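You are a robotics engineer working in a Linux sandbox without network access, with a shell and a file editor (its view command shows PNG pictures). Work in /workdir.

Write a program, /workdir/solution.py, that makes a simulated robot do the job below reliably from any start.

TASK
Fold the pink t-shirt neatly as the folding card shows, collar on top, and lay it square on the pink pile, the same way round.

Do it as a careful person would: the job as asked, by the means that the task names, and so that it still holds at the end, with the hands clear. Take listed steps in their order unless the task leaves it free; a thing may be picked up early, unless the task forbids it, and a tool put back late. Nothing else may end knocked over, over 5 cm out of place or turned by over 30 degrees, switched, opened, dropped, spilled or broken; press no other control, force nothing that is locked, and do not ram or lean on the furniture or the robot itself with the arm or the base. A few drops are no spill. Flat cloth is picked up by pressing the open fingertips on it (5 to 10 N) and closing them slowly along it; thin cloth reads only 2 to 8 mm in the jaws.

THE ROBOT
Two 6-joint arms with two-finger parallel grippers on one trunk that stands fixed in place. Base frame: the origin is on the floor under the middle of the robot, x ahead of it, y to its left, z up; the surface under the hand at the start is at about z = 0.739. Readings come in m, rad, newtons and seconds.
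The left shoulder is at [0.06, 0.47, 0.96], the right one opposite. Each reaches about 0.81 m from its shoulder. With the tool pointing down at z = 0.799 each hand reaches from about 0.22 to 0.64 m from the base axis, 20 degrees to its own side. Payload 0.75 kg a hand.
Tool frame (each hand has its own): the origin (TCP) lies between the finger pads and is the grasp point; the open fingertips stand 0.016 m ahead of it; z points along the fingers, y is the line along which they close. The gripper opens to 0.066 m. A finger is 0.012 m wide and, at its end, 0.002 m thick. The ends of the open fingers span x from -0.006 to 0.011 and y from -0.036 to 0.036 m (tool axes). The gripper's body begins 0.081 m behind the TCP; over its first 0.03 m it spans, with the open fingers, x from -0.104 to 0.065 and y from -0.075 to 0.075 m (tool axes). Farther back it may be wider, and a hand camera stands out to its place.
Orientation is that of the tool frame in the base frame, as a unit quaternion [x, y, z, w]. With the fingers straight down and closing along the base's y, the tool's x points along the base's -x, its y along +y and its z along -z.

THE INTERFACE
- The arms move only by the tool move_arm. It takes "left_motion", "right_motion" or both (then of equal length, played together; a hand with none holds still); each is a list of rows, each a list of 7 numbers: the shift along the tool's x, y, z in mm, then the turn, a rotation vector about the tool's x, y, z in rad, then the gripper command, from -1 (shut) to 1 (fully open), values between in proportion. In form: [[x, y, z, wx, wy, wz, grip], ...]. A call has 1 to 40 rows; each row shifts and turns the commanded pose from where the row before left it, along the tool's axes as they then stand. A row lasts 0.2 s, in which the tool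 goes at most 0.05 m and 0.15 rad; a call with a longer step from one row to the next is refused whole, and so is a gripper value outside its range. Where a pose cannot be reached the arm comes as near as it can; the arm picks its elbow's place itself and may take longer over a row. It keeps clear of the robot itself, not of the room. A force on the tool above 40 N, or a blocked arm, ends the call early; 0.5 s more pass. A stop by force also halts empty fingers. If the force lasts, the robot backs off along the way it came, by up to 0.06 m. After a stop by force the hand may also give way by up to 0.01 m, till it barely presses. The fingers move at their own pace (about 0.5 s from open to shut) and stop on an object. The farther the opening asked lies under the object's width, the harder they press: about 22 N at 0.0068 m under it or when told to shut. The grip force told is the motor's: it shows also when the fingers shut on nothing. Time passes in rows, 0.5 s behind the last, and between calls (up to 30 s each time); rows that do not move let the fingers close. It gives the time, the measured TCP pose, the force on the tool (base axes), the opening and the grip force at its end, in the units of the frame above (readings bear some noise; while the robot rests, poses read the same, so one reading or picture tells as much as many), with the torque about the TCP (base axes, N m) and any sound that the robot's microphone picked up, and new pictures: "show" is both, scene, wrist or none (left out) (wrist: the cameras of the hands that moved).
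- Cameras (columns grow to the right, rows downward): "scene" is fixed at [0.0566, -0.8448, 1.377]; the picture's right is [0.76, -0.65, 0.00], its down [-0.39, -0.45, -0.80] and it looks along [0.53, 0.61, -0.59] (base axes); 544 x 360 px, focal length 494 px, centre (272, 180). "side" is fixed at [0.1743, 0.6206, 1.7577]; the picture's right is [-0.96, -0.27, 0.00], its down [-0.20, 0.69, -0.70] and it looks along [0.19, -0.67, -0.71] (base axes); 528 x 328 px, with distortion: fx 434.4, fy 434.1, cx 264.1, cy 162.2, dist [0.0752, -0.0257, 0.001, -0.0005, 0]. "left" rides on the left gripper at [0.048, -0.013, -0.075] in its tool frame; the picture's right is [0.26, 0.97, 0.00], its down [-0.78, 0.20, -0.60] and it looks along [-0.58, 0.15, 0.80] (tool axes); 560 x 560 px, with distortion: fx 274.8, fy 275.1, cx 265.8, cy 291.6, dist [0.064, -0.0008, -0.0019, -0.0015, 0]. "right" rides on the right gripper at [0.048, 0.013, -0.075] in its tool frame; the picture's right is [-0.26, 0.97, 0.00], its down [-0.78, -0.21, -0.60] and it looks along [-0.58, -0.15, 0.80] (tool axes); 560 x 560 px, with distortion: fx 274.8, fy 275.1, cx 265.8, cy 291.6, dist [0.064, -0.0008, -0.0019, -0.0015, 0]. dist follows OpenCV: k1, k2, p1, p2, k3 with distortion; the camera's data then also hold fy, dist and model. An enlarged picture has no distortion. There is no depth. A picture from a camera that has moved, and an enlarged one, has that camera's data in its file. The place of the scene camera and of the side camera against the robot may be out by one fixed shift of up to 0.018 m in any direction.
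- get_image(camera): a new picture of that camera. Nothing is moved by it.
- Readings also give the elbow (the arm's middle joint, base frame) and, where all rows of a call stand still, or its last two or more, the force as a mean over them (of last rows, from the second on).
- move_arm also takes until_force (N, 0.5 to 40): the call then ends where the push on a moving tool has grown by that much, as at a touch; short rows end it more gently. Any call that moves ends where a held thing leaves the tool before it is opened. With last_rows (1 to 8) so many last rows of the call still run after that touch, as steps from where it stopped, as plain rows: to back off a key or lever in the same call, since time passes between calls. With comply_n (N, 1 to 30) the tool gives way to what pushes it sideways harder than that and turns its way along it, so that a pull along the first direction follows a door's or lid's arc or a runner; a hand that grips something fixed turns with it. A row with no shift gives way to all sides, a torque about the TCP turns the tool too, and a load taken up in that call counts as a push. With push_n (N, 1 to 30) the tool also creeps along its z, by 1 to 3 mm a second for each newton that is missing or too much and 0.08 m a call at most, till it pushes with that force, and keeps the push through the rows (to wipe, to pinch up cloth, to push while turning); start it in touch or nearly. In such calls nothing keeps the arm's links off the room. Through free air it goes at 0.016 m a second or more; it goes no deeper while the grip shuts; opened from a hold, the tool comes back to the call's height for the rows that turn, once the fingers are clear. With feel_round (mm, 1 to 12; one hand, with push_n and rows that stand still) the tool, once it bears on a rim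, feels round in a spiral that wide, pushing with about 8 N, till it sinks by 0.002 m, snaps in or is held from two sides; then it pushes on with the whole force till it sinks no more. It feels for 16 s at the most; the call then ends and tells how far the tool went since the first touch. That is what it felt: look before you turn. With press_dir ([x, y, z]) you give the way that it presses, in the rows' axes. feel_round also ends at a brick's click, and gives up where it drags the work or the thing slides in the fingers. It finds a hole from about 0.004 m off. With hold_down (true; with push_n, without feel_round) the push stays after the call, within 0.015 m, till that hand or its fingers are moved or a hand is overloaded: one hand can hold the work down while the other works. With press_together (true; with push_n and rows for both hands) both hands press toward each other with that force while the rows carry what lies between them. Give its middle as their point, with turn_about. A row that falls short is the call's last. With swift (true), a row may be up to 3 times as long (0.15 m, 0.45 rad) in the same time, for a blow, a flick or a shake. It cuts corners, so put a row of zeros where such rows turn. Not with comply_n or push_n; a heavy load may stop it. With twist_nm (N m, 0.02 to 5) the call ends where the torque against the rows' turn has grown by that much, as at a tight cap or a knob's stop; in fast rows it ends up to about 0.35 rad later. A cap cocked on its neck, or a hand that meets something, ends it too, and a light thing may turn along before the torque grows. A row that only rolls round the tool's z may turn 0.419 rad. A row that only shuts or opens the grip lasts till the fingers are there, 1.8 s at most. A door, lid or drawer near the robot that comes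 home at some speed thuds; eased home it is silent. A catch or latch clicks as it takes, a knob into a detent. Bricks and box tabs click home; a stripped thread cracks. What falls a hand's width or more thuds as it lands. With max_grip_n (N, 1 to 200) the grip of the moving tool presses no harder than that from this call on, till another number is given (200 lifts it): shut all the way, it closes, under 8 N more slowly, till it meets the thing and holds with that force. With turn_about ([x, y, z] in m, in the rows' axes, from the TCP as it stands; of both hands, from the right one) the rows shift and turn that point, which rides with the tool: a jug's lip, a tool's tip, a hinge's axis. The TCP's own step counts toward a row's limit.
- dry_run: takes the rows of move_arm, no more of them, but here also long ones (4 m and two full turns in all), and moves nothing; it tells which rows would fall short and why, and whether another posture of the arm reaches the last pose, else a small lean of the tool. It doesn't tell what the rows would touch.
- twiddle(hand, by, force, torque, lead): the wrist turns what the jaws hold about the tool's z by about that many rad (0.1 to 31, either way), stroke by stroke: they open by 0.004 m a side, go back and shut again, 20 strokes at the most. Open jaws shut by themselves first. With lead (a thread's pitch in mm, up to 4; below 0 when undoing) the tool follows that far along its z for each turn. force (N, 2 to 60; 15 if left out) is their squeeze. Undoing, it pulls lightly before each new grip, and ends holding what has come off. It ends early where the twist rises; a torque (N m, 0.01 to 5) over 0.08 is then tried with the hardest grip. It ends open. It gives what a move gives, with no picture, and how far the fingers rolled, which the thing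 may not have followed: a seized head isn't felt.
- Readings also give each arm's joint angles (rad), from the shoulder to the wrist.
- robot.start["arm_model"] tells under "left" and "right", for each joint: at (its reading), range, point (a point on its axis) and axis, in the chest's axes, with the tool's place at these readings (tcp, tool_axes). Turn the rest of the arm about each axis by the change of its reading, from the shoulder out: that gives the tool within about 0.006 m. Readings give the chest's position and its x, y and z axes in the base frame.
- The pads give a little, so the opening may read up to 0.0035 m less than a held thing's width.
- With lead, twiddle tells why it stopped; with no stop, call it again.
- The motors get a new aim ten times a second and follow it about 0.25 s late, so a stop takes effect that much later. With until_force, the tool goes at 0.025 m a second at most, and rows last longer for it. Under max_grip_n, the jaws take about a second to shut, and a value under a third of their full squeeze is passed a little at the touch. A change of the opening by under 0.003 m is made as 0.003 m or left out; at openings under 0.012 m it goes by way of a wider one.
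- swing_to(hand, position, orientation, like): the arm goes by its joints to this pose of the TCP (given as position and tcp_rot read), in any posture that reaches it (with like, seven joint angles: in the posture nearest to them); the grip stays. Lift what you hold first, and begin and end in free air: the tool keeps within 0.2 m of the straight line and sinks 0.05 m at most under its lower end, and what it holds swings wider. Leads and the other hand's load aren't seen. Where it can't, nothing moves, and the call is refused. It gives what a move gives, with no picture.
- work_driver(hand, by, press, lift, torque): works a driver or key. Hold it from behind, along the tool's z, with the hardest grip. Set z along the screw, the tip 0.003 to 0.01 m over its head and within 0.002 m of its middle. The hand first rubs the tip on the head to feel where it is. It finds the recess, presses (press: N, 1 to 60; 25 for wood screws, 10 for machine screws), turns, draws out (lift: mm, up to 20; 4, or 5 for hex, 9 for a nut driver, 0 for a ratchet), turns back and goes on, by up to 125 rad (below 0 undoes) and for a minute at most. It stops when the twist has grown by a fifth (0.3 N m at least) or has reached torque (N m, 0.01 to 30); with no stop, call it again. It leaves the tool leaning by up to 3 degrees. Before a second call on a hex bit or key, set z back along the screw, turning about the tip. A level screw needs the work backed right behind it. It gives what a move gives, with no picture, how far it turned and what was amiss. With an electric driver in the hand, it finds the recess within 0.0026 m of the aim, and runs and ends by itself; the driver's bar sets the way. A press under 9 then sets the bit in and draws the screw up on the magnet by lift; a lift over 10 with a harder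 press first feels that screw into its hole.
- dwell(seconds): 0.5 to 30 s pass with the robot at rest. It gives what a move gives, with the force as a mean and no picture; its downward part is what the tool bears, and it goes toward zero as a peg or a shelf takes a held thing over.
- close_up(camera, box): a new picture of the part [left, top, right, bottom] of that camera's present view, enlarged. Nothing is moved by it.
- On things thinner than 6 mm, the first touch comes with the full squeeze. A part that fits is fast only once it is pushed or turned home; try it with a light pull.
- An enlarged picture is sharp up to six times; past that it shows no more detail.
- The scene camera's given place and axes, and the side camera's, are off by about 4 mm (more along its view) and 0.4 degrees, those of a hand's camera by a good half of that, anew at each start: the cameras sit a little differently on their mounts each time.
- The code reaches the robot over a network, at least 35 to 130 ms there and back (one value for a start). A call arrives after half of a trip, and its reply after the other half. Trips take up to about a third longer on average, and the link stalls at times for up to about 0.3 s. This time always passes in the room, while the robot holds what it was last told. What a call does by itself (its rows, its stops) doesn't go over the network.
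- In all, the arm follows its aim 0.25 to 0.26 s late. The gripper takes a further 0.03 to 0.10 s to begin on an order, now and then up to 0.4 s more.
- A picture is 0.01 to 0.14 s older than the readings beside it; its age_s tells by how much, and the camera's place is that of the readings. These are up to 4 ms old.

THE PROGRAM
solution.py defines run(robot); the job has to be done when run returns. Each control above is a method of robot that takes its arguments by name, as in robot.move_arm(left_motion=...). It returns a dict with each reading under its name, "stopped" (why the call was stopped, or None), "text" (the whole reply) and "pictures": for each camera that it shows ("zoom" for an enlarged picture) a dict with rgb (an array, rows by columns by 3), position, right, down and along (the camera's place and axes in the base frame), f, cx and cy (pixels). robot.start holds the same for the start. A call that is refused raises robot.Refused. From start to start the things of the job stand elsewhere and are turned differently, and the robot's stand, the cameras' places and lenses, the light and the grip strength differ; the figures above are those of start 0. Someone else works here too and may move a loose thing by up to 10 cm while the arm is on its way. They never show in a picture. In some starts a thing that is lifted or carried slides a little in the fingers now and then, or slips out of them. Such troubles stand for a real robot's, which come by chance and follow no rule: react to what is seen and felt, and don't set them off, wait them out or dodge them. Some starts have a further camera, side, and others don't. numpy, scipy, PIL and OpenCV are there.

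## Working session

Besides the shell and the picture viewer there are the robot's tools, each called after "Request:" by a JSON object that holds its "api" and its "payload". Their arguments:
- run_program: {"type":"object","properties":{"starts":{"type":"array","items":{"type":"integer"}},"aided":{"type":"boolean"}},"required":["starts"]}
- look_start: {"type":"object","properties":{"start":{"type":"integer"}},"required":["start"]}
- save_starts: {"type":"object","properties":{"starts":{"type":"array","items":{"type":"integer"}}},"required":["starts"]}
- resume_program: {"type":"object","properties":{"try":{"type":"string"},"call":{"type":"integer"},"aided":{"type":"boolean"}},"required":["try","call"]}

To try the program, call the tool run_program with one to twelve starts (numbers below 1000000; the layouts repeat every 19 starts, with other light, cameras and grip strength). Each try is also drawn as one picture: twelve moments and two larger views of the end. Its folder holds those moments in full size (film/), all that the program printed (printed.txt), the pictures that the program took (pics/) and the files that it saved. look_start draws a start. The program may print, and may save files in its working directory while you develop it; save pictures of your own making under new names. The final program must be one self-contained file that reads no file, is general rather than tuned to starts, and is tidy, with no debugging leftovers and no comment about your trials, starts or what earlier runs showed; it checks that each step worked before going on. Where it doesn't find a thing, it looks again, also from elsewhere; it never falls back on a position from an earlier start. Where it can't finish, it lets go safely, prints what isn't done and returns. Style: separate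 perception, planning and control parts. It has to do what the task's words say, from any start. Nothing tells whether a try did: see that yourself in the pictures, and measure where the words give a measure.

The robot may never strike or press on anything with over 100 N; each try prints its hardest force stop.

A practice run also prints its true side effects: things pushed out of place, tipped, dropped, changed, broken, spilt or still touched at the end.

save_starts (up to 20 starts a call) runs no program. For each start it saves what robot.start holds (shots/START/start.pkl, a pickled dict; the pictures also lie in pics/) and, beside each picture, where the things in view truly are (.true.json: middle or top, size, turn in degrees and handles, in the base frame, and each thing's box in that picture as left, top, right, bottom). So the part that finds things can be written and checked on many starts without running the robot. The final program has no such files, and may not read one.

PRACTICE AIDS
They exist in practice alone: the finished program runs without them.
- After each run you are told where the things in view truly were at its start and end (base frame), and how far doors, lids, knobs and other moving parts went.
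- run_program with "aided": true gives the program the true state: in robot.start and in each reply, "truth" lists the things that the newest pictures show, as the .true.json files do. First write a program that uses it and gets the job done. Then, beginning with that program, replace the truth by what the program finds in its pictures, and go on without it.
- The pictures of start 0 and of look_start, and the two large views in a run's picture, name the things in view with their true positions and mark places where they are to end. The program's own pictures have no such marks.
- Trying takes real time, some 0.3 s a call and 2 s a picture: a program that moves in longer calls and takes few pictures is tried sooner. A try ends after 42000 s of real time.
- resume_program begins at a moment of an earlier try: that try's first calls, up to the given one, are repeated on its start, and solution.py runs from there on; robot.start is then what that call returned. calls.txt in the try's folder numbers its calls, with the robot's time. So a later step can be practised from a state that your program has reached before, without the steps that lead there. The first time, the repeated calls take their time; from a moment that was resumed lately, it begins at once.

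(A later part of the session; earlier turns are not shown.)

View /tmp/m.png

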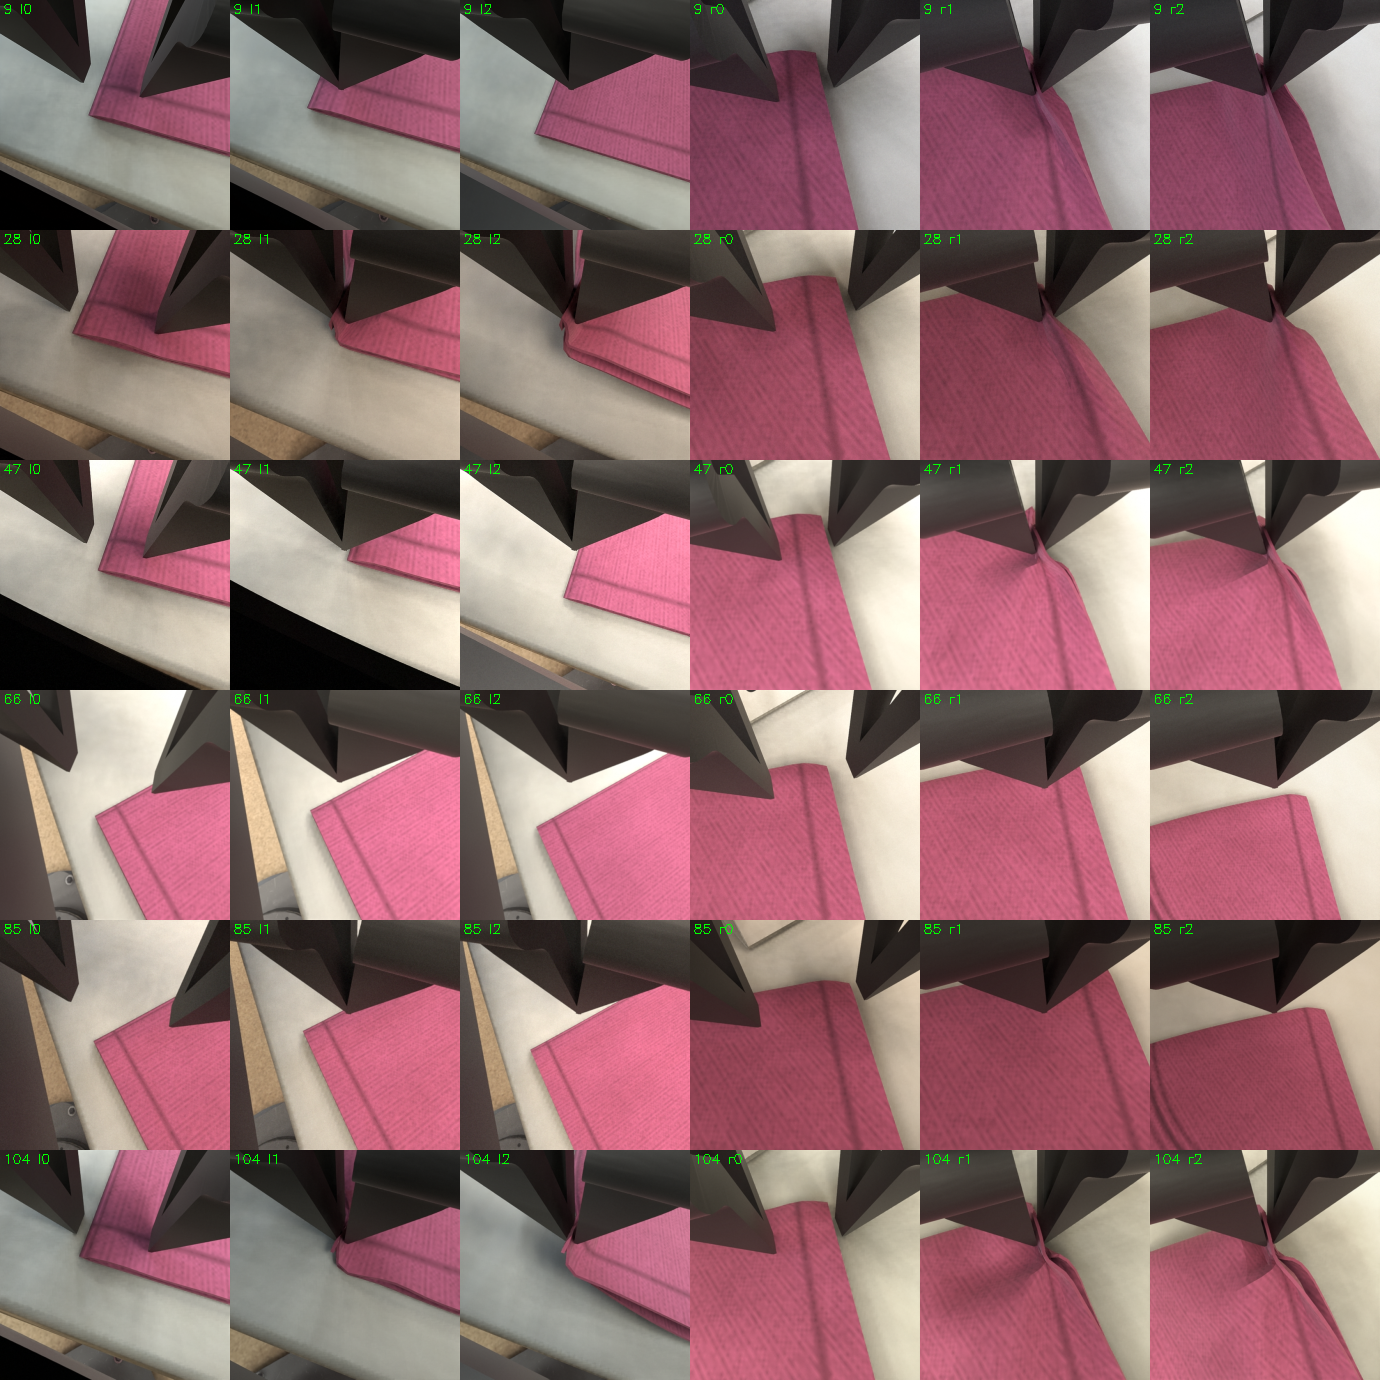

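View /tmp/m2.png

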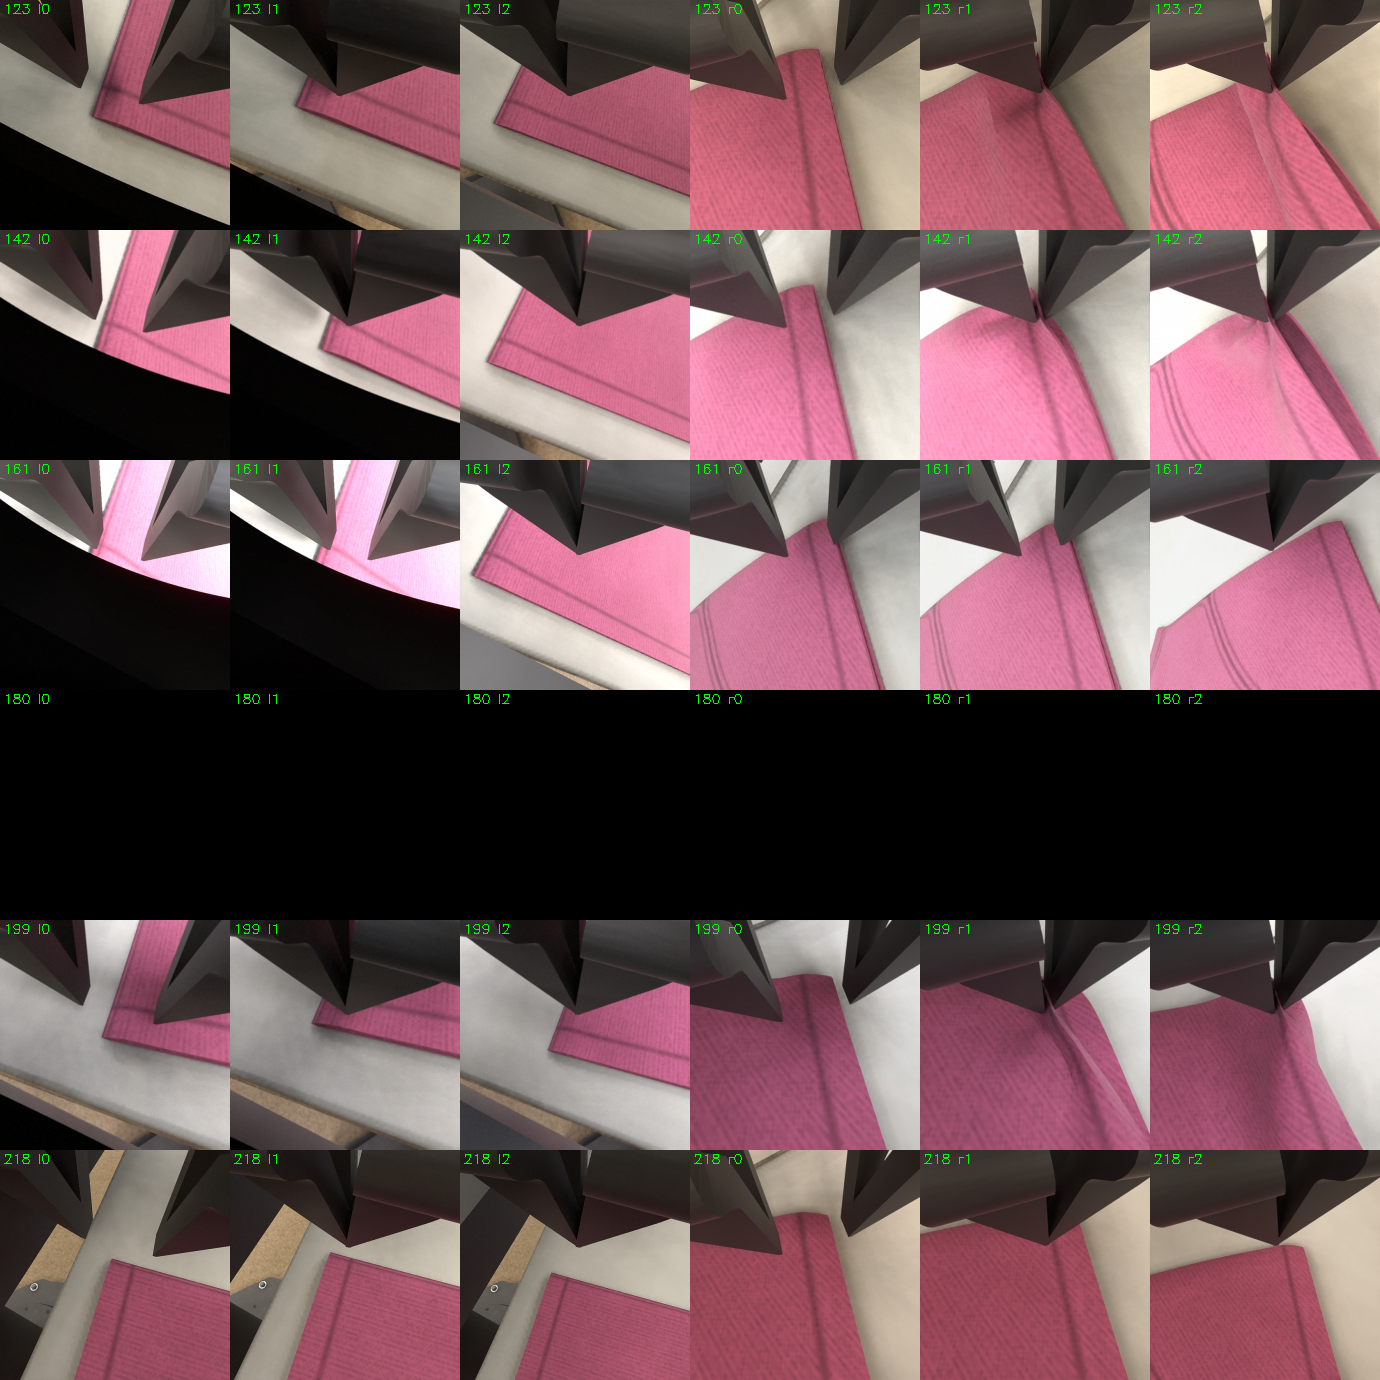

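```bash
cd /workdir; ls; ls dev dev/src; cat dev/build.sh; cat dev/src/a_geometry.py
```

```text
__pycache__
dev
pics
runs
shots
solution.py
start0
dev:
build.sh
cal.pkl
cal.py
devlog.py
e1.py
e2.py
e3.py
e4.py
geo.py
kin.py
lib0.py
m.py
mm.py
mont.py
sol.py
src
surv.py

dev/src:
a_geometry.py
b_perception.py
d_control.py
#!/bin/bash
cd /workdir; if [ $# -gt 0 ]; then cat dev/src/*.py dev/devlog.py "$@" > solution.py; else cat dev/src/*.py > solution.py; fi
cat dev/src/*.py > dev/sol.py; python3 -m py_compile solution.py; date
"""Fold a t-shirt as the folding card shows and lay it square on its pile."""
from collections import namedtuple
from functools import cached_property

import cv2
import numpy as np
from scipy import ndimage
from scipy.optimize import least_squares
from scipy.spatial.transform import Rotation

HANDS = ("left", "right")
SIDE = {"left": 1, "right": -1}
UP = np.array([0.0, 0.0, 1.0])
FINGERS_DOWN = np.diag([-1.0, 1.0, -1.0])
TIP = np.array([0.0025, 0.0, 0.016])  # middle of the fingertips in the tool frame
FULL_OPENING = 0.066
NOMINAL_TABLE = 0.74

# Right half mirrored onto the left: (from the hem toward the collar, from the middle line).
_HALF_PATTERN = np.array([(0, 150.5), (231, 151), (217, 187), (297, 236), (306, 230), (334, 183),
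                          (358, 136), (385, 68), (399, 50), (390, 33), (385, 12)]) / 1000
PATTERN = np.vstack([_HALF_PATTERN, _HALF_PATTERN[::-1] * [1, -1]])
CLOTH = 0.003  # height of the flat shirt's outline over the table


class Trouble(Exception):
    """A step did not work and cannot be put right."""


# ----------------------------------------------------------------------------------------------
# Geometry
# ----------------------------------------------------------------------------------------------

Pose = namedtuple("Pose", "p R")


def unit(v):
    v = np.asarray(v, float)
    return v / np.linalg.norm(v)


def turn(rotvec):
    return cv2.Rodrigues(np.asarray(rotvec, float))[0]


def rotvec(matrix):
    return Rotation.from_matrix(matrix).as_rotvec()


def heading(angle):
    return np.array([np.cos(angle), np.sin(angle), 0.0])


def bearing(v):
    return np.arctan2(v[1], v[0])


def wrap(angle):
    return (angle + np.pi) % (2 * np.pi) - np.pi


def tool_axes(yaw, lean=0.0, toward=0.0):
    """Fingers down, turned by yaw, then leaned so that they point toward a bearing."""
    return turn(np.cross(heading(toward), UP) * lean) @ turn(UP * yaw) @ FINGERS_DOWN


def between(a, b, t):
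    return Pose(a.p + (b.p - a.p) * t, turn(rotvec(b.R @ a.R.T) * t) @ a.R)


def shifted(pose, by):
    return Pose(pose.p + by, pose.R)


class Frame(namedtuple("Frame", "origin yaw")):
    """A level frame on a garment: u runs toward its collar, v to the left."""

    def to_base(self, u, v, height=0.0):
        return self.origin + self.direction(u, v) + np.multiply.outer(height, UP)

    def direction(self, u, v):
        return (np.multiply.outer(u, heading(self.yaw))
                + np.multiply.outer(v, heading(self.yaw + np.pi / 2)))

    def to_local(self, points):
        return ((points - self.origin) @ turn(UP * self.yaw))[..., :2]

    def moved(self, u, v, angle=0.0):
        return Frame(self.to_base(u, v), self.yaw + angle)


def outline_distance(points, polygon):
    """Distance of each point outside a clockwise polygon, and the outward normal there."""
    side = np.roll(polygon, -1, axis=0) - polygon
    offset = points[:, None] - polygon
    along = np.clip((offset * side).sum(-1) / (side * side).sum(-1), 0, 1)
    gap = np.linalg.norm(offset - along[..., None] * side, axis=-1)
    rows, nearest = np.arange(len(points)), gap.argmin(1)
    normal = (side[:, ::-1] * [-1, 1] / np.linalg.norm(side, axis=1)[:, None])[nearest]
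    return gap[rows, nearest] * np.sign((offset[rows, nearest] * normal).sum(1)), normal


class ArmModel:
    """An arm as its motors read it, and the errors that set the true hand apart from that.

    errors: joint offsets (6), sag of four joints under weight (4), shift of the base (3),
    shift and turn of the hand camera on its mount (6).
    """

    ERROR_SPREAD = np.r_[0.02, 0.015, 0.02, 0.06, 0.04, 0.06, 0.008, 0.012, 0.03, 0.02,
                         [0.004] * 3, [0.002] * 3, [0.005] * 3]

    def __init__(self, start, hand):
        model, chest = start["arm_model"][hand], np.array(start["chest position"])
        self.used = [i for i, axis in enumerate(model["axis"]) if np.linalg.norm(axis) > 0.5]
        self.home = np.array(model["at"])[self.used]
        self.limits = np.array(model["range"])[self.used]
        self.points = np.array(model["point"])[self.used] + chest
        self.axes = [unit(model["axis"][i]) for i in self.used]
        self.tool = Pose(model["tcp"] + chest, turn(rotvec(np.array(model["tool_axes"]).T)))
        self.shoulder = self.points[1]
        self.errors = np.zeros(len(self.ERROR_SPREAD))

    def forward(self, q):
        """The TCP's pose at these joint angles, and its Jacobian."""
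        R, t, points, axes = np.eye(3), np.zeros(3), [], []
        for point, axis, angle in zip(self.points, self.axes, q - self.home):
            points.append(R @ point + t)
            axes.append(R @ axis)
            joint = turn(axis * angle)
            R, t = R @ joint, t + R @ (point - joint @ point)
        pose = Pose(R @ self.tool.p + t, R @ self.tool.R)
        return pose, np.vstack([np.cross(axes, pose.p - np.array(points)).T, np.transpose(axes)])

    def true_forward(self, q):
        """The TCP's true pose, its Jacobian, and how the errors move the hand camera about it."""
        levers = self.forward(q)[1][2, 1:5]
        offsets = self.errors[:6] + np.r_[0, self.errors[6:10] * levers, 0]
        pose, jacobian = self.forward(q + offsets)
        by_errors = np.hstack([jacobian, jacobian[:, 1:5] * levers, np.eye(6, 3),
                               np.kron(np.eye(2), pose.R)])
        return shifted(pose, self.errors[10:13]), jacobian, by_errors

    def corrected(self, q, read):
        """Where a pose that rides on the hand truly is, given where it is read."""
        nominal, true = self.forward(q)[0], self.true_forward(q)[0]
        R = true.R @ nominal.R.T
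        return Pose(true.p + R @ (read.p - nominal.p), R @ read.R)

    def corrected_camera(self, q, read):
        tool = self.forward(q)[0]
        R = turn(tool.R @ self.errors[16:])
        place = tool.p + tool.R @ self.errors[13:16] + R @ (read.p - tool.p)
        return self.corrected(q, Pose(place, R @ read.R))

    def solve(self, tip, q):
        """Joint angles near q that truly bring the fingertips to a pose, and what is missing."""
        goal, lever = tip.p - tip.R @ TIP, np.array([1, 1, 1, 0.2, 0.2, 0.2])
        for _ in range(40):
            pose, jacobian, _ = self.true_forward(q)
            miss = np.r_[goal - pose.p, rotvec(tip.R @ pose.R.T)] * lever
            if np.linalg.norm(miss) < 1e-4:
                break
            jacobian = jacobian * lever[:, None]
            step = jacobian.T @ np.linalg.solve(jacobian @ jacobian.T + 1e-4 * np.eye(6), miss)
            q = np.clip(q + step * min(1, 0.3 / np.abs(step).max()), *self.limits.T)
        return q, np.linalg.norm(miss)
```

```bash
cd /workdir; cat dev/src/b_perception.py
```

```text
# ----------------------------------------------------------------------------------------------
# Perception
# ----------------------------------------------------------------------------------------------

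class View:
    """A picture with its camera. q holds the joint angles if the camera rides on a hand."""

    def __init__(self, camera, picture, q=None):
        self.camera, self.q, self.rgb = camera, q, np.asarray(picture["rgb"], np.uint8)
        axes = np.column_stack([picture["right"], picture["down"], picture["along"]])
        self.pose = self.read = Pose(np.array(picture["position"], float), turn(rotvec(axes)))
        self.matrix = np.array([[picture["f"], 0, picture["cx"] - 0.5],
                                [0, picture.get("fy", picture["f"]), picture["cy"] - 0.5],
                                [0, 0, 1]])
        self.dist = np.array(picture.get("dist", np.zeros(5)), float)

    def project(self, points):
        x, y, z = np.moveaxis((points - self.pose.p) @ self.pose.R, -1, 0)
        x, y = x / np.maximum(z, 1e-3), y / np.maximum(z, 1e-3)
        k1, k2, p1, p2, k3 = self.dist
        r2 = x * x + y * y
        gain = 1 + r2 * (k1 + r2 * (k2 + r2 * k3))
        bent = np.stack([x * gain + 2 * p1 * x * y + p2 * (r2 + 2 * x * x),
                         y * gain + p1 * (r2 + 2 * y * y) + 2 * p2 * x * y], -1)
        pixels = bent * np.diag(self.matrix)[:2] + self.matrix[:2, 2]
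        return np.where(((z > 0.01) & (r2 < 2.5))[..., None], pixels, -1000.0)

    def rays(self, pixels):
        """Directions in the camera's axes, one unit long along its view."""
        if len(pixels) == 0:
            return np.zeros((0, 3))
        flat = cv2.undistortPoints(np.asarray(pixels, float)[:, None], self.matrix, self.dist)
        return np.column_stack([flat[:, 0], np.ones(len(flat))])

    def on_plane(self, rays, z):
        """Where rays meet a level plane, and how far along the view that is."""
        rays = rays @ self.pose.R.T
        depth = (z - self.pose.p[2]) / np.minimum(rays[:, 2], -0.05)
        return self.pose.p + depth[:, None] * rays, depth

    def sample(self, image, points):
        """An image of this view read at a grid of points; zero outside the picture."""
        pixels = self.project(points).astype(np.float32)
        return cv2.remap(image, pixels[..., 0], pixels[..., 1], cv2.INTER_LINEAR)

    @cached_property
    def smooth(self):
        return cv2.GaussianBlur(self.rgb.astype(np.float32), (0, 0), 1.0)

    @cached_property
    def pink(self):
        red, green, blue = np.moveaxis(self.smooth, -1, 0)
        tint = ((red + blue) / 2 - green) / (red + green + blue + 40)
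        return ndimage.binary_opening((tint > 0.065) & (red > green + 25), iterations=1)

    @cached_property
    def dark(self):
        """The robot's own black parts."""
        level = np.median(self.smooth[self.pink, 0]) if self.pink.any() else 150
        return (self.smooth.max(-1) < 0.55 * level) & ~self.pink

    @cached_property
    def cloth(self):
        """Pink cloth with the prints on it."""
        return ndimage.binary_fill_holes(self.pink) & ~self.dark

    @cached_property
    def evidence(self):
        """1 on cloth, -1 where there is none, 0 where the robot hides the view."""
        hidden = ndimage.binary_dilation(self.dark, iterations=3)
        return (np.where(self.cloth, 1, -1) * ~hidden).astype(np.float32)

    @cached_property
    def edge_rays(self):
        """Rays through the line where cloth meets a bright background."""
        outlines = cv2.findContours(self.cloth.astype(np.uint8), cv2.RETR_EXTERNAL,
                                    cv2.CHAIN_APPROX_NONE)[0]
        outlines = [outline[::3, 0] for outline in outlines if len(outline) > 80]
        if not outlines:
            return np.zeros((0, 3))
        pixels = np.vstack(outlines)
        hidden = ndimage.binary_dilation(self.dark, iterations=6, border_value=1)
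        pixels = pixels[~hidden[pixels[:, 1], pixels[:, 0]]]
        slope = np.gradient(cv2.GaussianBlur(self.cloth.astype(np.float32), (0, 0), 2))
        normal = -np.column_stack([s[pixels[:, 1], pixels[:, 0]] for s in slope[::-1]])
        normal /= np.linalg.norm(normal, axis=1)[:, None] + 1e-9
        steps = np.arange(-4, 4.1, 0.5)
        across = pixels[:, None] + steps[:, None] * normal[:, None]
        green = ndimage.map_coordinates(self.smooth[..., 1], [across[..., 1], across[..., 0]],
                                        order=1)
        rise = np.maximum(np.diff(green, axis=1), 0) ** 2
        offset = rise @ (steps[1:] - 0.25) / (rise.sum(1) + 1e-9)
        return self.rays((pixels + offset[:, None] * normal)[green[:, -1] > 1.3 * green[:, 0]])


class Chart:
    """A grid of places on a level plane; rows run along the frame's u, columns along its v."""

    def __init__(self, frame, u_range, v_range, cell):
        self.frame, self.cell = frame, cell
        self.u, self.v = np.arange(*u_range, cell), np.arange(*v_range, cell)

    def points(self, height=0.0):
        return self.frame.to_base(*np.meshgrid(self.u, self.v, indexing="ij"), height)

    def cloth(self, views, height=0.0):
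        """How far the views agree on cloth (1) or on none (-1) at each place."""
        votes = np.array([view.sample(view.evidence, self.points(height)) for view in views])
        return votes.sum(0) / (np.abs(votes).sum(0) + 0.2)


def table_chart(z):
    return Chart(Frame(UP * z, 0.0), (0.0, 0.95), (-0.85, 0.7), 0.005)


def match_outline(chart, cloth, polygon, yaws):
    """The frame in which a polygon covers the cloth best, and how well (1 is perfect)."""
    middle = (polygon.min(0) + polygon.max(0)) / 2
    radius = int(np.linalg.norm(polygon - middle, axis=1).max() / chart.cell) + 8
    best = (-np.inf, None)
    for yaw in yaws:
        corners = (polygon - middle) @ turn(UP * yaw)[:2, :2].T / chart.cell + radius
        inside = cv2.fillPoly(np.zeros((2 * radius + 1,) * 2, np.float32),
                              [np.round(corners[:, ::-1]).astype(np.int32)], 1)
        rim = cv2.dilate(inside, cv2.getStructuringElement(cv2.MORPH_ELLIPSE, (13, 13))) - inside
        score = cv2.filter2D(cloth, -1, (inside / inside.sum() - rim / rim.sum()) / 2,
                             borderType=cv2.BORDER_CONSTANT)
        row, column = np.unravel_index(score.argmax(), score.shape)
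        if score[row, column] > best[0]:
            found = chart.frame.moved(chart.u[row], chart.v[column], yaw).moved(*-middle)
            best = (score[row, column], found)
    return best[::-1]


def find_flat_shirt(views, table):
    """The frame of the spread shirt, with its origin in the middle of the hem, or None."""
    chart = table_chart(table)
    frame, score = match_outline(chart, chart.cloth(views), PATTERN,
                                 np.radians(np.arange(-180, 180, 4)))
    return frame if score > 0.35 else None


class Calibration:
    """Finds the errors of the arms and cameras from views of the spread shirt."""

    FIXED_SPREAD = np.array([0.012] * 3 + [0.008] * 3)
    PLAY = np.array([0.001] * 3 + [0.003] * 3)
    SHIRT_SPREAD = np.array([0.1, 0.1, 0.02, 0.5])

    def __init__(self, models):
        self.models = models
        self.fixed = {"scene": np.zeros(6), "side": np.zeros(6)}

    def place(self, view):
        """Give a view its camera's true pose."""
        if view.camera in self.models:
            view.pose = self.models[view.camera].corrected_camera(view.q, view.read)
        else:
            error = self.fixed[view.camera]
            view.pose = Pose(view.read.p + error[:3], turn(error[3:]) @ view.read.R)
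        return view

    def fit(self, views, shirt):
        """Adjust all errors together; returns the shirt's frame and the share of edges that fit."""
        unknowns = {name: (model.errors, model.ERROR_SPREAD) for name, model in self.models.items()}
        unknowns.update({name: (error, self.FIXED_SPREAD) for name, error in self.fixed.items()})
        unknowns.update({view: (np.zeros(6), self.PLAY) for view in views})
        unknowns["shirt"] = (np.zeros(4), self.SHIRT_SPREAD)
        ends = np.cumsum([len(value) for value, _ in unknowns.values()])
        index = {key: np.arange(end - len(unknowns[key][0]), end) for key, end in zip(unknowns, ends)}
        prior = np.concatenate([spread for _, spread in unknowns.values()]) ** -2.0
        move = unknowns["shirt"][0]
        for scale in np.r_[np.geomspace(0.03, 0.001, 16), [0.001] * 3]:
            frame = Frame(shirt.origin + move[:3], shirt.yaw + move[3])
            normal = np.diag(prior)
            slope = prior * np.concatenate([value for value, _ in unknowns.values()])
            misses = []
            for view in views:
                miss, noise, jacobian = self._linearise(view, unknowns[view][0], frame)
                weight = (1 + (miss / (2 * scale)) ** 2) ** -2 / (noise ** 2 + 4 * scale ** 2)
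                used = np.concatenate([index[view.camera], index[view], index["shirt"]])
                normal[np.ix_(used, used)] += jacobian.T @ (jacobian * weight[:, None])
                slope[used] += jacobian.T @ (miss * weight)
                misses.append(np.abs(miss))
            step = np.linalg.solve(normal, -slope)
            for key, (value, _) in unknowns.items():
                value += step[index[key]]
        for view in views:
            self.place(view)
        misses = np.concatenate(misses)
        return frame, (misses < 0.003).sum() / max((misses < 0.02).sum(), 500)

    def _linearise(self, view, play, frame):
        """How far a view's edges miss the pattern, and how each unknown changes that."""
        self.place(view)
        pivot, by_errors = view.pose.p, np.eye(6)
        if view.camera in self.models:
            (pivot, _), _, by_errors = self.models[view.camera].true_forward(view.q)
        R = turn(play[3:])
        view.pose = Pose(pivot + play[:3] + R @ (view.pose.p - pivot), R @ view.pose.R)
        points, depth = view.on_plane(view.edge_rays, frame.origin[2] + CLOTH)
        miss, outward = outline_distance(frame.to_local(points), PATTERN)
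        outward, sight = frame.direction(*outward.T), points - view.pose.p
        outward[:, 2] = -(outward * sight).sum(1) / np.minimum(sight[:, 2], -0.01)
        by_camera = np.hstack([outward, np.cross(points - pivot, outward)])
        by_shirt = -np.column_stack([outward, np.cross(points - frame.origin, outward)[:, 2]])
        noise = 3 * depth / view.matrix[0, 0] * np.linalg.norm(outward, axis=1)
        return miss, noise, np.hstack([by_camera @ by_errors, by_camera, by_shirt])


def fit_outline(views, frame, polygon, height, reach=0.02):
    """Slide a polygon onto the edges seen; returns its frame and the share of edges that fit."""
    points = np.vstack([view.on_plane(view.edge_rays, frame.origin[2] + height)[0]
                        for view in views])
    for scale in np.geomspace(reach, 0.002, 10):
        local = frame.to_local(points)
        miss, outward = outline_distance(local, polygon)
        weight = (1 + (miss / (2 * scale)) ** 2) ** -2
        jacobian = np.column_stack([outward, local[:, 0] * outward[:, 1] - local[:, 1] * outward[:, 0]])
        normal = jacobian.T @ (jacobian * weight[:, None]) + np.diag([1, 1, 0.02])
        frame = frame.moved(*np.linalg.solve(normal, jacobian.T @ (miss * weight)))
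    return frame, (np.abs(miss) < 0.005).sum() / max((np.abs(miss) < 0.03).sum(), 40)
```

```bash
cd /workdir; cat dev/src/d_control.py; cat dev/devlog.py dev/surv.py dev/e4.py; cat dev/mm.py dev/m.py
```

```text
# ----------------------------------------------------------------------------------------------
# Control
# ----------------------------------------------------------------------------------------------

class Hand:
    """Turns true fingertip poses into rows for one arm, leading its joints by their friction."""

    FRICTION_LEAD = np.array([0.002, 0.009, 0.009, 0.004, 0.002, 0.005])

    def __init__(self, name, start):
        self.name, self.model = name, ArmModel(start, name)
        self.update(start)
        self.opening = self.read_opening
        self.restart()

    def update(self, reply):
        self.q = np.array(reply[f"{self.name}_joint angles"])[self.model.used]
        self.read = Pose(np.array(reply[f"{self.name}_position"]),
                         Rotation.from_quat(reply[f"{self.name}_tcp_rot"]).as_matrix())
        self.force = np.array(reply[f"{self.name}_contact_force"])
        self.read_opening = reply[f"{self.name}_opening"]

    def restart(self):
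        """Take up from where the hand is."""
        self.command, self.aim, self.aim_q = self.read, self.tip, self.q
        self.lead, self.trim = np.zeros(6), np.zeros(3)

    @property
    def tip(self):
        tool = self.model.corrected(self.q, self.read)
        return shifted(tool, tool.R @ TIP)

    def row(self, aim, opening):
        self.trim = self.trim * np.exp(-np.linalg.norm(aim.p - self.aim.p) / 0.08)
        q, _ = self.model.solve(shifted(aim, self.trim), self.aim_q)
        self.lead = np.clip(self.lead + (q - self.aim_q) / 0.004, -1, 1)
        command = self.model.forward(q + self.lead * self.FRICTION_LEAD)[0]
        row = [*(self.command.R.T @ (command.p - self.command.p) * 1000),
               *rotvec(self.command.R.T @ command.R),
               np.clip(2 * opening / FULL_OPENING - 1, -1, 1)]
        self.command, self.aim, self.aim_q, self.opening = command, aim, q, opening
        return [float(value) for value in row]


class Rig:
    """Both arms and the cameras."""

    def __init__(self, robot):
        self.robot = robot
        self.hands = {name: Hand(name, robot.start) for name in HANDS}
        self.models = {name: hand.model for name, hand in self.hands.items()}
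        self.calibration = Calibration(self.models)

    def views(self, reply):
        return [self.calibration.place(View(name, picture, self.hands[name].q if name in HANDS else None))
                for name, picture in (reply.get("pictures") or {}).items()]

    def look(self, *cameras):
        return [view for camera in cameras for view in self.views(self.robot.get_image(camera=camera))]

    def follow(self, paths, openings=None):
        """Play equally long lists of fingertip poses; returns why it stopped early, or None."""
        count = len(next(iter(paths.values())))
        grips = {name: np.linspace(self.hands[name].opening,
                                   (openings or {}).get(name, self.hands[name].opening), count + 1)[1:]
                 for name in paths}
        for first in range(0, count, 40):
            part = slice(first, first + 40)
            reply = self.robot.move_arm(**{
                f"{name}_motion": [self.hands[name].row(aim, grip)
                                   for aim, grip in zip(path[part], grips[name][part])]
                for name, path in paths.items()})
            for hand in self.hands.values():
                hand.update(reply)
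            if reply["stopped"]:
                for name in paths:
                    self.hands[name].restart()
                return reply["stopped"]
        return None

    def glide(self, goals, openings=None, step=0.035, rows=1):
        """Go straight to a pose with each of the hands named."""
        starts = {name: self.hands[name].aim for name in goals}
        for name, goal in goals.items():
            rows = max(rows, np.linalg.norm(goal.p - starts[name].p) / step,
                       np.linalg.norm(rotvec(goal.R @ starts[name].R.T)) / 0.11)
        rows = int(np.ceil(rows))
        return self.follow({name: [between(starts[name], goal, (i + 1) / rows) for i in range(rows)]
                            for name, goal in goals.items()}, openings)

    def stay(self, names, openings=None, rows=1):
        return self.glide({name: self.hands[name].aim for name in names}, openings, rows=rows)

    def settle(self, names, tolerance=0.002, axes=(1, 1, 1)):
        """Trim the commands until the fingertips are where they are aimed."""
        for _ in range(2):
            misses = {name: (self.hands[name].aim.p - self.hands[name].tip.p) * axes for name in names}
            off = [name for name in names if np.linalg.norm(misses[name]) > tolerance]
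            if not off:
                return
            for name in off:
                self.hands[name].trim += np.clip(0.8 * misses[name], -0.015, 0.015)
            self.stay(off)

    def press(self, names, force):
        """Sink from just over a surface until the fingertips bear on it with about this force."""
        for _ in range(8):
            goals = {}
            for name in names:
                hand = self.hands[name]
                missing = force - hand.force[2]
                if missing > 1.5:
                    reach = np.linalg.norm((hand.aim.p - hand.model.shoulder)[:2])
                    sink = np.clip(missing * 0.002 * reach ** 2, 0.001, 0.004)
                    goals[name] = shifted(hand.aim, -UP * sink)
            if not goals:
                return
            self.glide(goals)



import os, pickle, time, re
np.set_printoptions(precision=4, suppress=True, linewidth=200)
_dev=open('dev.txt','w')
def say(*a): print(*a,file=_dev,flush=True)
class Log:
    def __init__(s,robot):
        s.r=robot; s.start=robot.start; s.Refused=robot.Refused; s.n=0; s.rig=None
        s.f=open('log.pkl','wb'); s.dump('start',{},robot.start)
    def dump(s,name,kw,r):
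        r=dict(r); r['pictures']={c:{k:v for k,v in p.items() if k!='rgb'} for c,p in (r.get('pictures') or {}).items()}
        pickle.dump((name,kw,r),s.f); s.f.flush()
    def __getattr__(s,name):
        def call(**kw):
            t=time.time(); r=getattr(s.r,name)(**kw); s.n+=1; s.last=r
            s.dump(name,kw,r)
            msg=f"[{s.n}] {name[:4]} {time.time()-t:.0f}s t={r.get('clock')} {kw.get('camera','')}"
            if name=='move_arm':
                for h in HANDS:
                    if h+'_motion' in kw and s.rig:
                        H=s.rig.hands[h]; H.update(r)
                        msg+=f"| {h[0]} {np.round(H.tip.p*1000).astype(int)} e{np.round((H.tip.p-H.aim.p)*1000,1)} F{np.round(H.force).astype(int)} o{r[h+'_opening']*1000:.1f} "
                if r.get('stopped'): msg+=' STOP '+str(r['stopped'])
            say(msg)
            return r
        return call
def truth(r):
    return {t['name']:t for t in sorted(r.get('truth') or [],key=lambda t:t['centre'][2])}
START=int(re.findall(r'start(\d+)',os.getcwd())[0])
def snap(rig,tag,cam,box=None):
    r=rig.robot.close_up(camera=cam,box=[int(x) for x in box]) if box is not None else rig.robot.get_image(camera=cam)
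    im=np.asarray(list(r['pictures'].values())[0]['rgb'],np.uint8)
    if cam in HANDS: im=im[::-1,::-1]
    cv2.imwrite(f's_{tag}.png',im[...,::-1])
def snap_at(rig,tag,cam,p,size):
    if cam not in rig.robot.cams: return
    v=rig.robot.cams[cam]; c=v.project(np.array(p)); r=size*v.matrix[0,0]/np.linalg.norm(p-v.pose.p); H,W=v.rgb.shape[:2]
    box=[max(0,c[0]-1.3*r),max(0,c[1]-r),min(W,c[0]+1.3*r),min(H,c[1]+r)]
    if box[2]-box[0]>20 and box[3]-box[1]>20: snap(rig,tag,cam,box)
TIPBOX=[130,60,410,340]
SURVEY = [((0.30, 0.16, 1.05), -20, (0.22, 0.00)), ((0.42, 0.20, 1.02), 25, (0.25, 0.05)),
          ((0.30, 0.26, 0.95), -60, (0.20, 0.05)), ((0.27, 0.14, 0.93), -10, (0.10, 0.05)),
          ((0.44, 0.24, 0.92), -85, (0.28, 0.10)), ((0.40, 0.14, 0.93), -20, (0.33, 0.03))]
def aimed(place, yaw, target):
    sight = unit(target - place)
    return Pose(np.array(place, float), tool_axes(yaw, min(np.arccos(-sight[2]), 0.8), bearing(sight)))
def begin(robot):
    robot=Log(robot); rig=robot.rig=Rig(robot)
    views=rig.views(robot.start)
    robot.cams={v.camera:v for v in views}
    shirt=find_flat_shirt(views,NOMINAL_TABLE)
    for place,yaw,(u,v) in SURVEY:
        rig.glide({h:aimed(np.array(place)*[1,SIDE[h],1],np.radians(yaw)*SIDE[h],shirt.to_base(u,v*SIDE[h])) for h in HANDS})
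        views+=rig.look(*HANDS)
    shirt,share=rig.calibration.fit(views,shirt)
    for H in rig.hands.values(): H.aim=H.tip
    return rig,shirt
# tilt, opening, slide, close travel, hem direction (0 side, 45 diagonal), force
VAR=[(0,.025,0,1,0,8),(0,.035,0,1,0,8),(0,.025,0,.5,0,8),(0,.035,0,1,45,8),(0,.045,0,1,45,8),(8,.030,0,1,0,8),
     (20,.025,.015,.5,0,7),(30,.02,.02,.3,0,7),(42,.02,.025,0,0,7),(30,.02,.025,.3,45,7),(-8,.03,0,1,0,8),(0,.030,0,1,90,8)]
def run(robot):
    rig,shirt=begin(robot)
    tilt,op,slide,trav,hd,force=VAR[(START-9)//19]; tilt=np.radians(tilt)
    E={'left':shirt.to_base(*{0:(0.014,0.1505),45:(0,0.1505),90:(0,0.136)}[hd]),'right':shirt.to_base(0.287,-0.230)}
    N={'left':heading(shirt.yaw+np.radians(90+hd)),'right':unit(shirt.direction(-0.45,-0.89))}
    R={h:tool_axes(wrap(bearing(N[h])-SIDE[h]*np.pi/2),tilt,bearing(-N[h])) for h in HANDS}
    def pose(h,out,o,z):
        """outer fingertip `out` beyond the edge"""
        y=-N[h]*np.cos(tilt)+UP*np.sin(tilt)
        return Pose(E[h]+N[h]*out+y*o/2+UP*z,R[h])
    b=0.005
    rig.glide({h:pose(h,b,op,0.08) for h in HANDS},{h:op for h in HANDS})
    rig.glide({h:pose(h,b,op,0.016) for h in HANDS},step=0.02)
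    rig.settle(HANDS,0.0015,(1,1,0))
    rig.glide({h:pose(h,b,op,0.001+max(0,-np.sin(tilt)*op)) for h in HANDS},step=0.008)
    rig.press(HANDS,force)
    z={h:rig.hands[h].aim.p[2]-pose(h,b,op,0).p[2] for h in HANDS}
    if tilt<0: z={h:z[h]+np.sin(tilt)*op for h in HANDS}
    for h in HANDS: snap(rig,h[0]+'0',h,TIPBOX)
    if slide:
        rig.glide({h:pose(h,b-slide,op,z[h]) for h in HANDS},step=0.005)
    rig.glide({h:pose(h,b-slide-trav*(op-.004),0,z[h]) for h in HANDS},{h:0 for h in HANDS},rows=8)
    for h in HANDS: snap(rig,h[0]+'1',h,TIPBOX)
    e=b-slide-trav*(op-.004)
    rig.glide({h:pose(h,e-0.01,0,0.04) for h in HANDS},step=0.01)
    print(VAR[(START-9)//19],[rig.hands[h].read_opening for h in HANDS])
    for h in HANDS: snap(rig,h[0]+'2',h,TIPBOX)
    rig.glide({h:pose(h,e-0.005,0,0.015) for h in HANDS},step=0.01)
    rig.stay(HANDS,{h:0.03 for h in HANDS},rows=2)
    rig.glide({h:pose(h,e,0,0.06) for h in HANDS},{h:.06 for h in HANDS},step=0.02)
    for h in HANDS: snap(rig,h[0]+'3',h,[130,20,410,300])
import sys,cv2,glob,re,numpy as np
sys.path.insert(0,'/workdir/dev')
from mont import mont
# usage: mm.py runprefix cols size tag...
runs=sorted([r for p in sys.argv[1].split(',') for r in glob.glob(f'/workdir/runs/{p}'+('' if 'start' in p else '*'))],key=lambda r:(r.split('/')[-1][:3],int(re.findall(r'start(\d+)',r)[0]))); cols=int(sys.argv[2]); S=int(sys.argv[3])
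ims=[]
for run in runs:
    for n in sys.argv[4:]:
        im=cv2.imread(f'{run}/s_{n}.png')
        if im is None: im=np.zeros((S//2,S,3),np.uint8)
        k=S/max(im.shape[:2])
        im=cv2.resize(im,None,fx=k,fy=k,interpolation=cv2.INTER_AREA if k<1 else cv2.INTER_CUBIC)
        cv2.putText(im,re.findall(r'start(\d+)',run)[0]+' '+n,(3,13),0,0.45,(0,255,0),1); ims.append(im)
cv2.imwrite('/tmp/m.png',mont(ims,cols))
import sys,cv2,glob
sys.path.insert(0,'/workdir/dev')
from mont import mont
# usage: m.py run cols size name...
run=glob.glob(f'/workdir/runs/{sys.argv[1]}*')[0]; cols=int(sys.argv[2]); S=int(sys.argv[3])
ims=[]
for n in sys.argv[4:]:
    for f in sorted(glob.glob(f'{run}/pics/{n}*.png')) or sorted(glob.glob(f'{run}/{n}*.png')):
        im=cv2.imread(f); k=S/im.shape[1]
        if 'left' in f or 'right' in f: im=im[::-1,::-1]
        im=cv2.resize(im,None,fx=k,fy=k,interpolation=cv2.INTER_AREA if k<1 else cv2.INTER_CUBIC)
        cv2.putText(im,f.split('/')[-1][:-4],(3,15),0,0.5,(0,255,0),1); ims.append(im)
cv2.imwrite('/tmp/m.png',mont(ims,cols))
```

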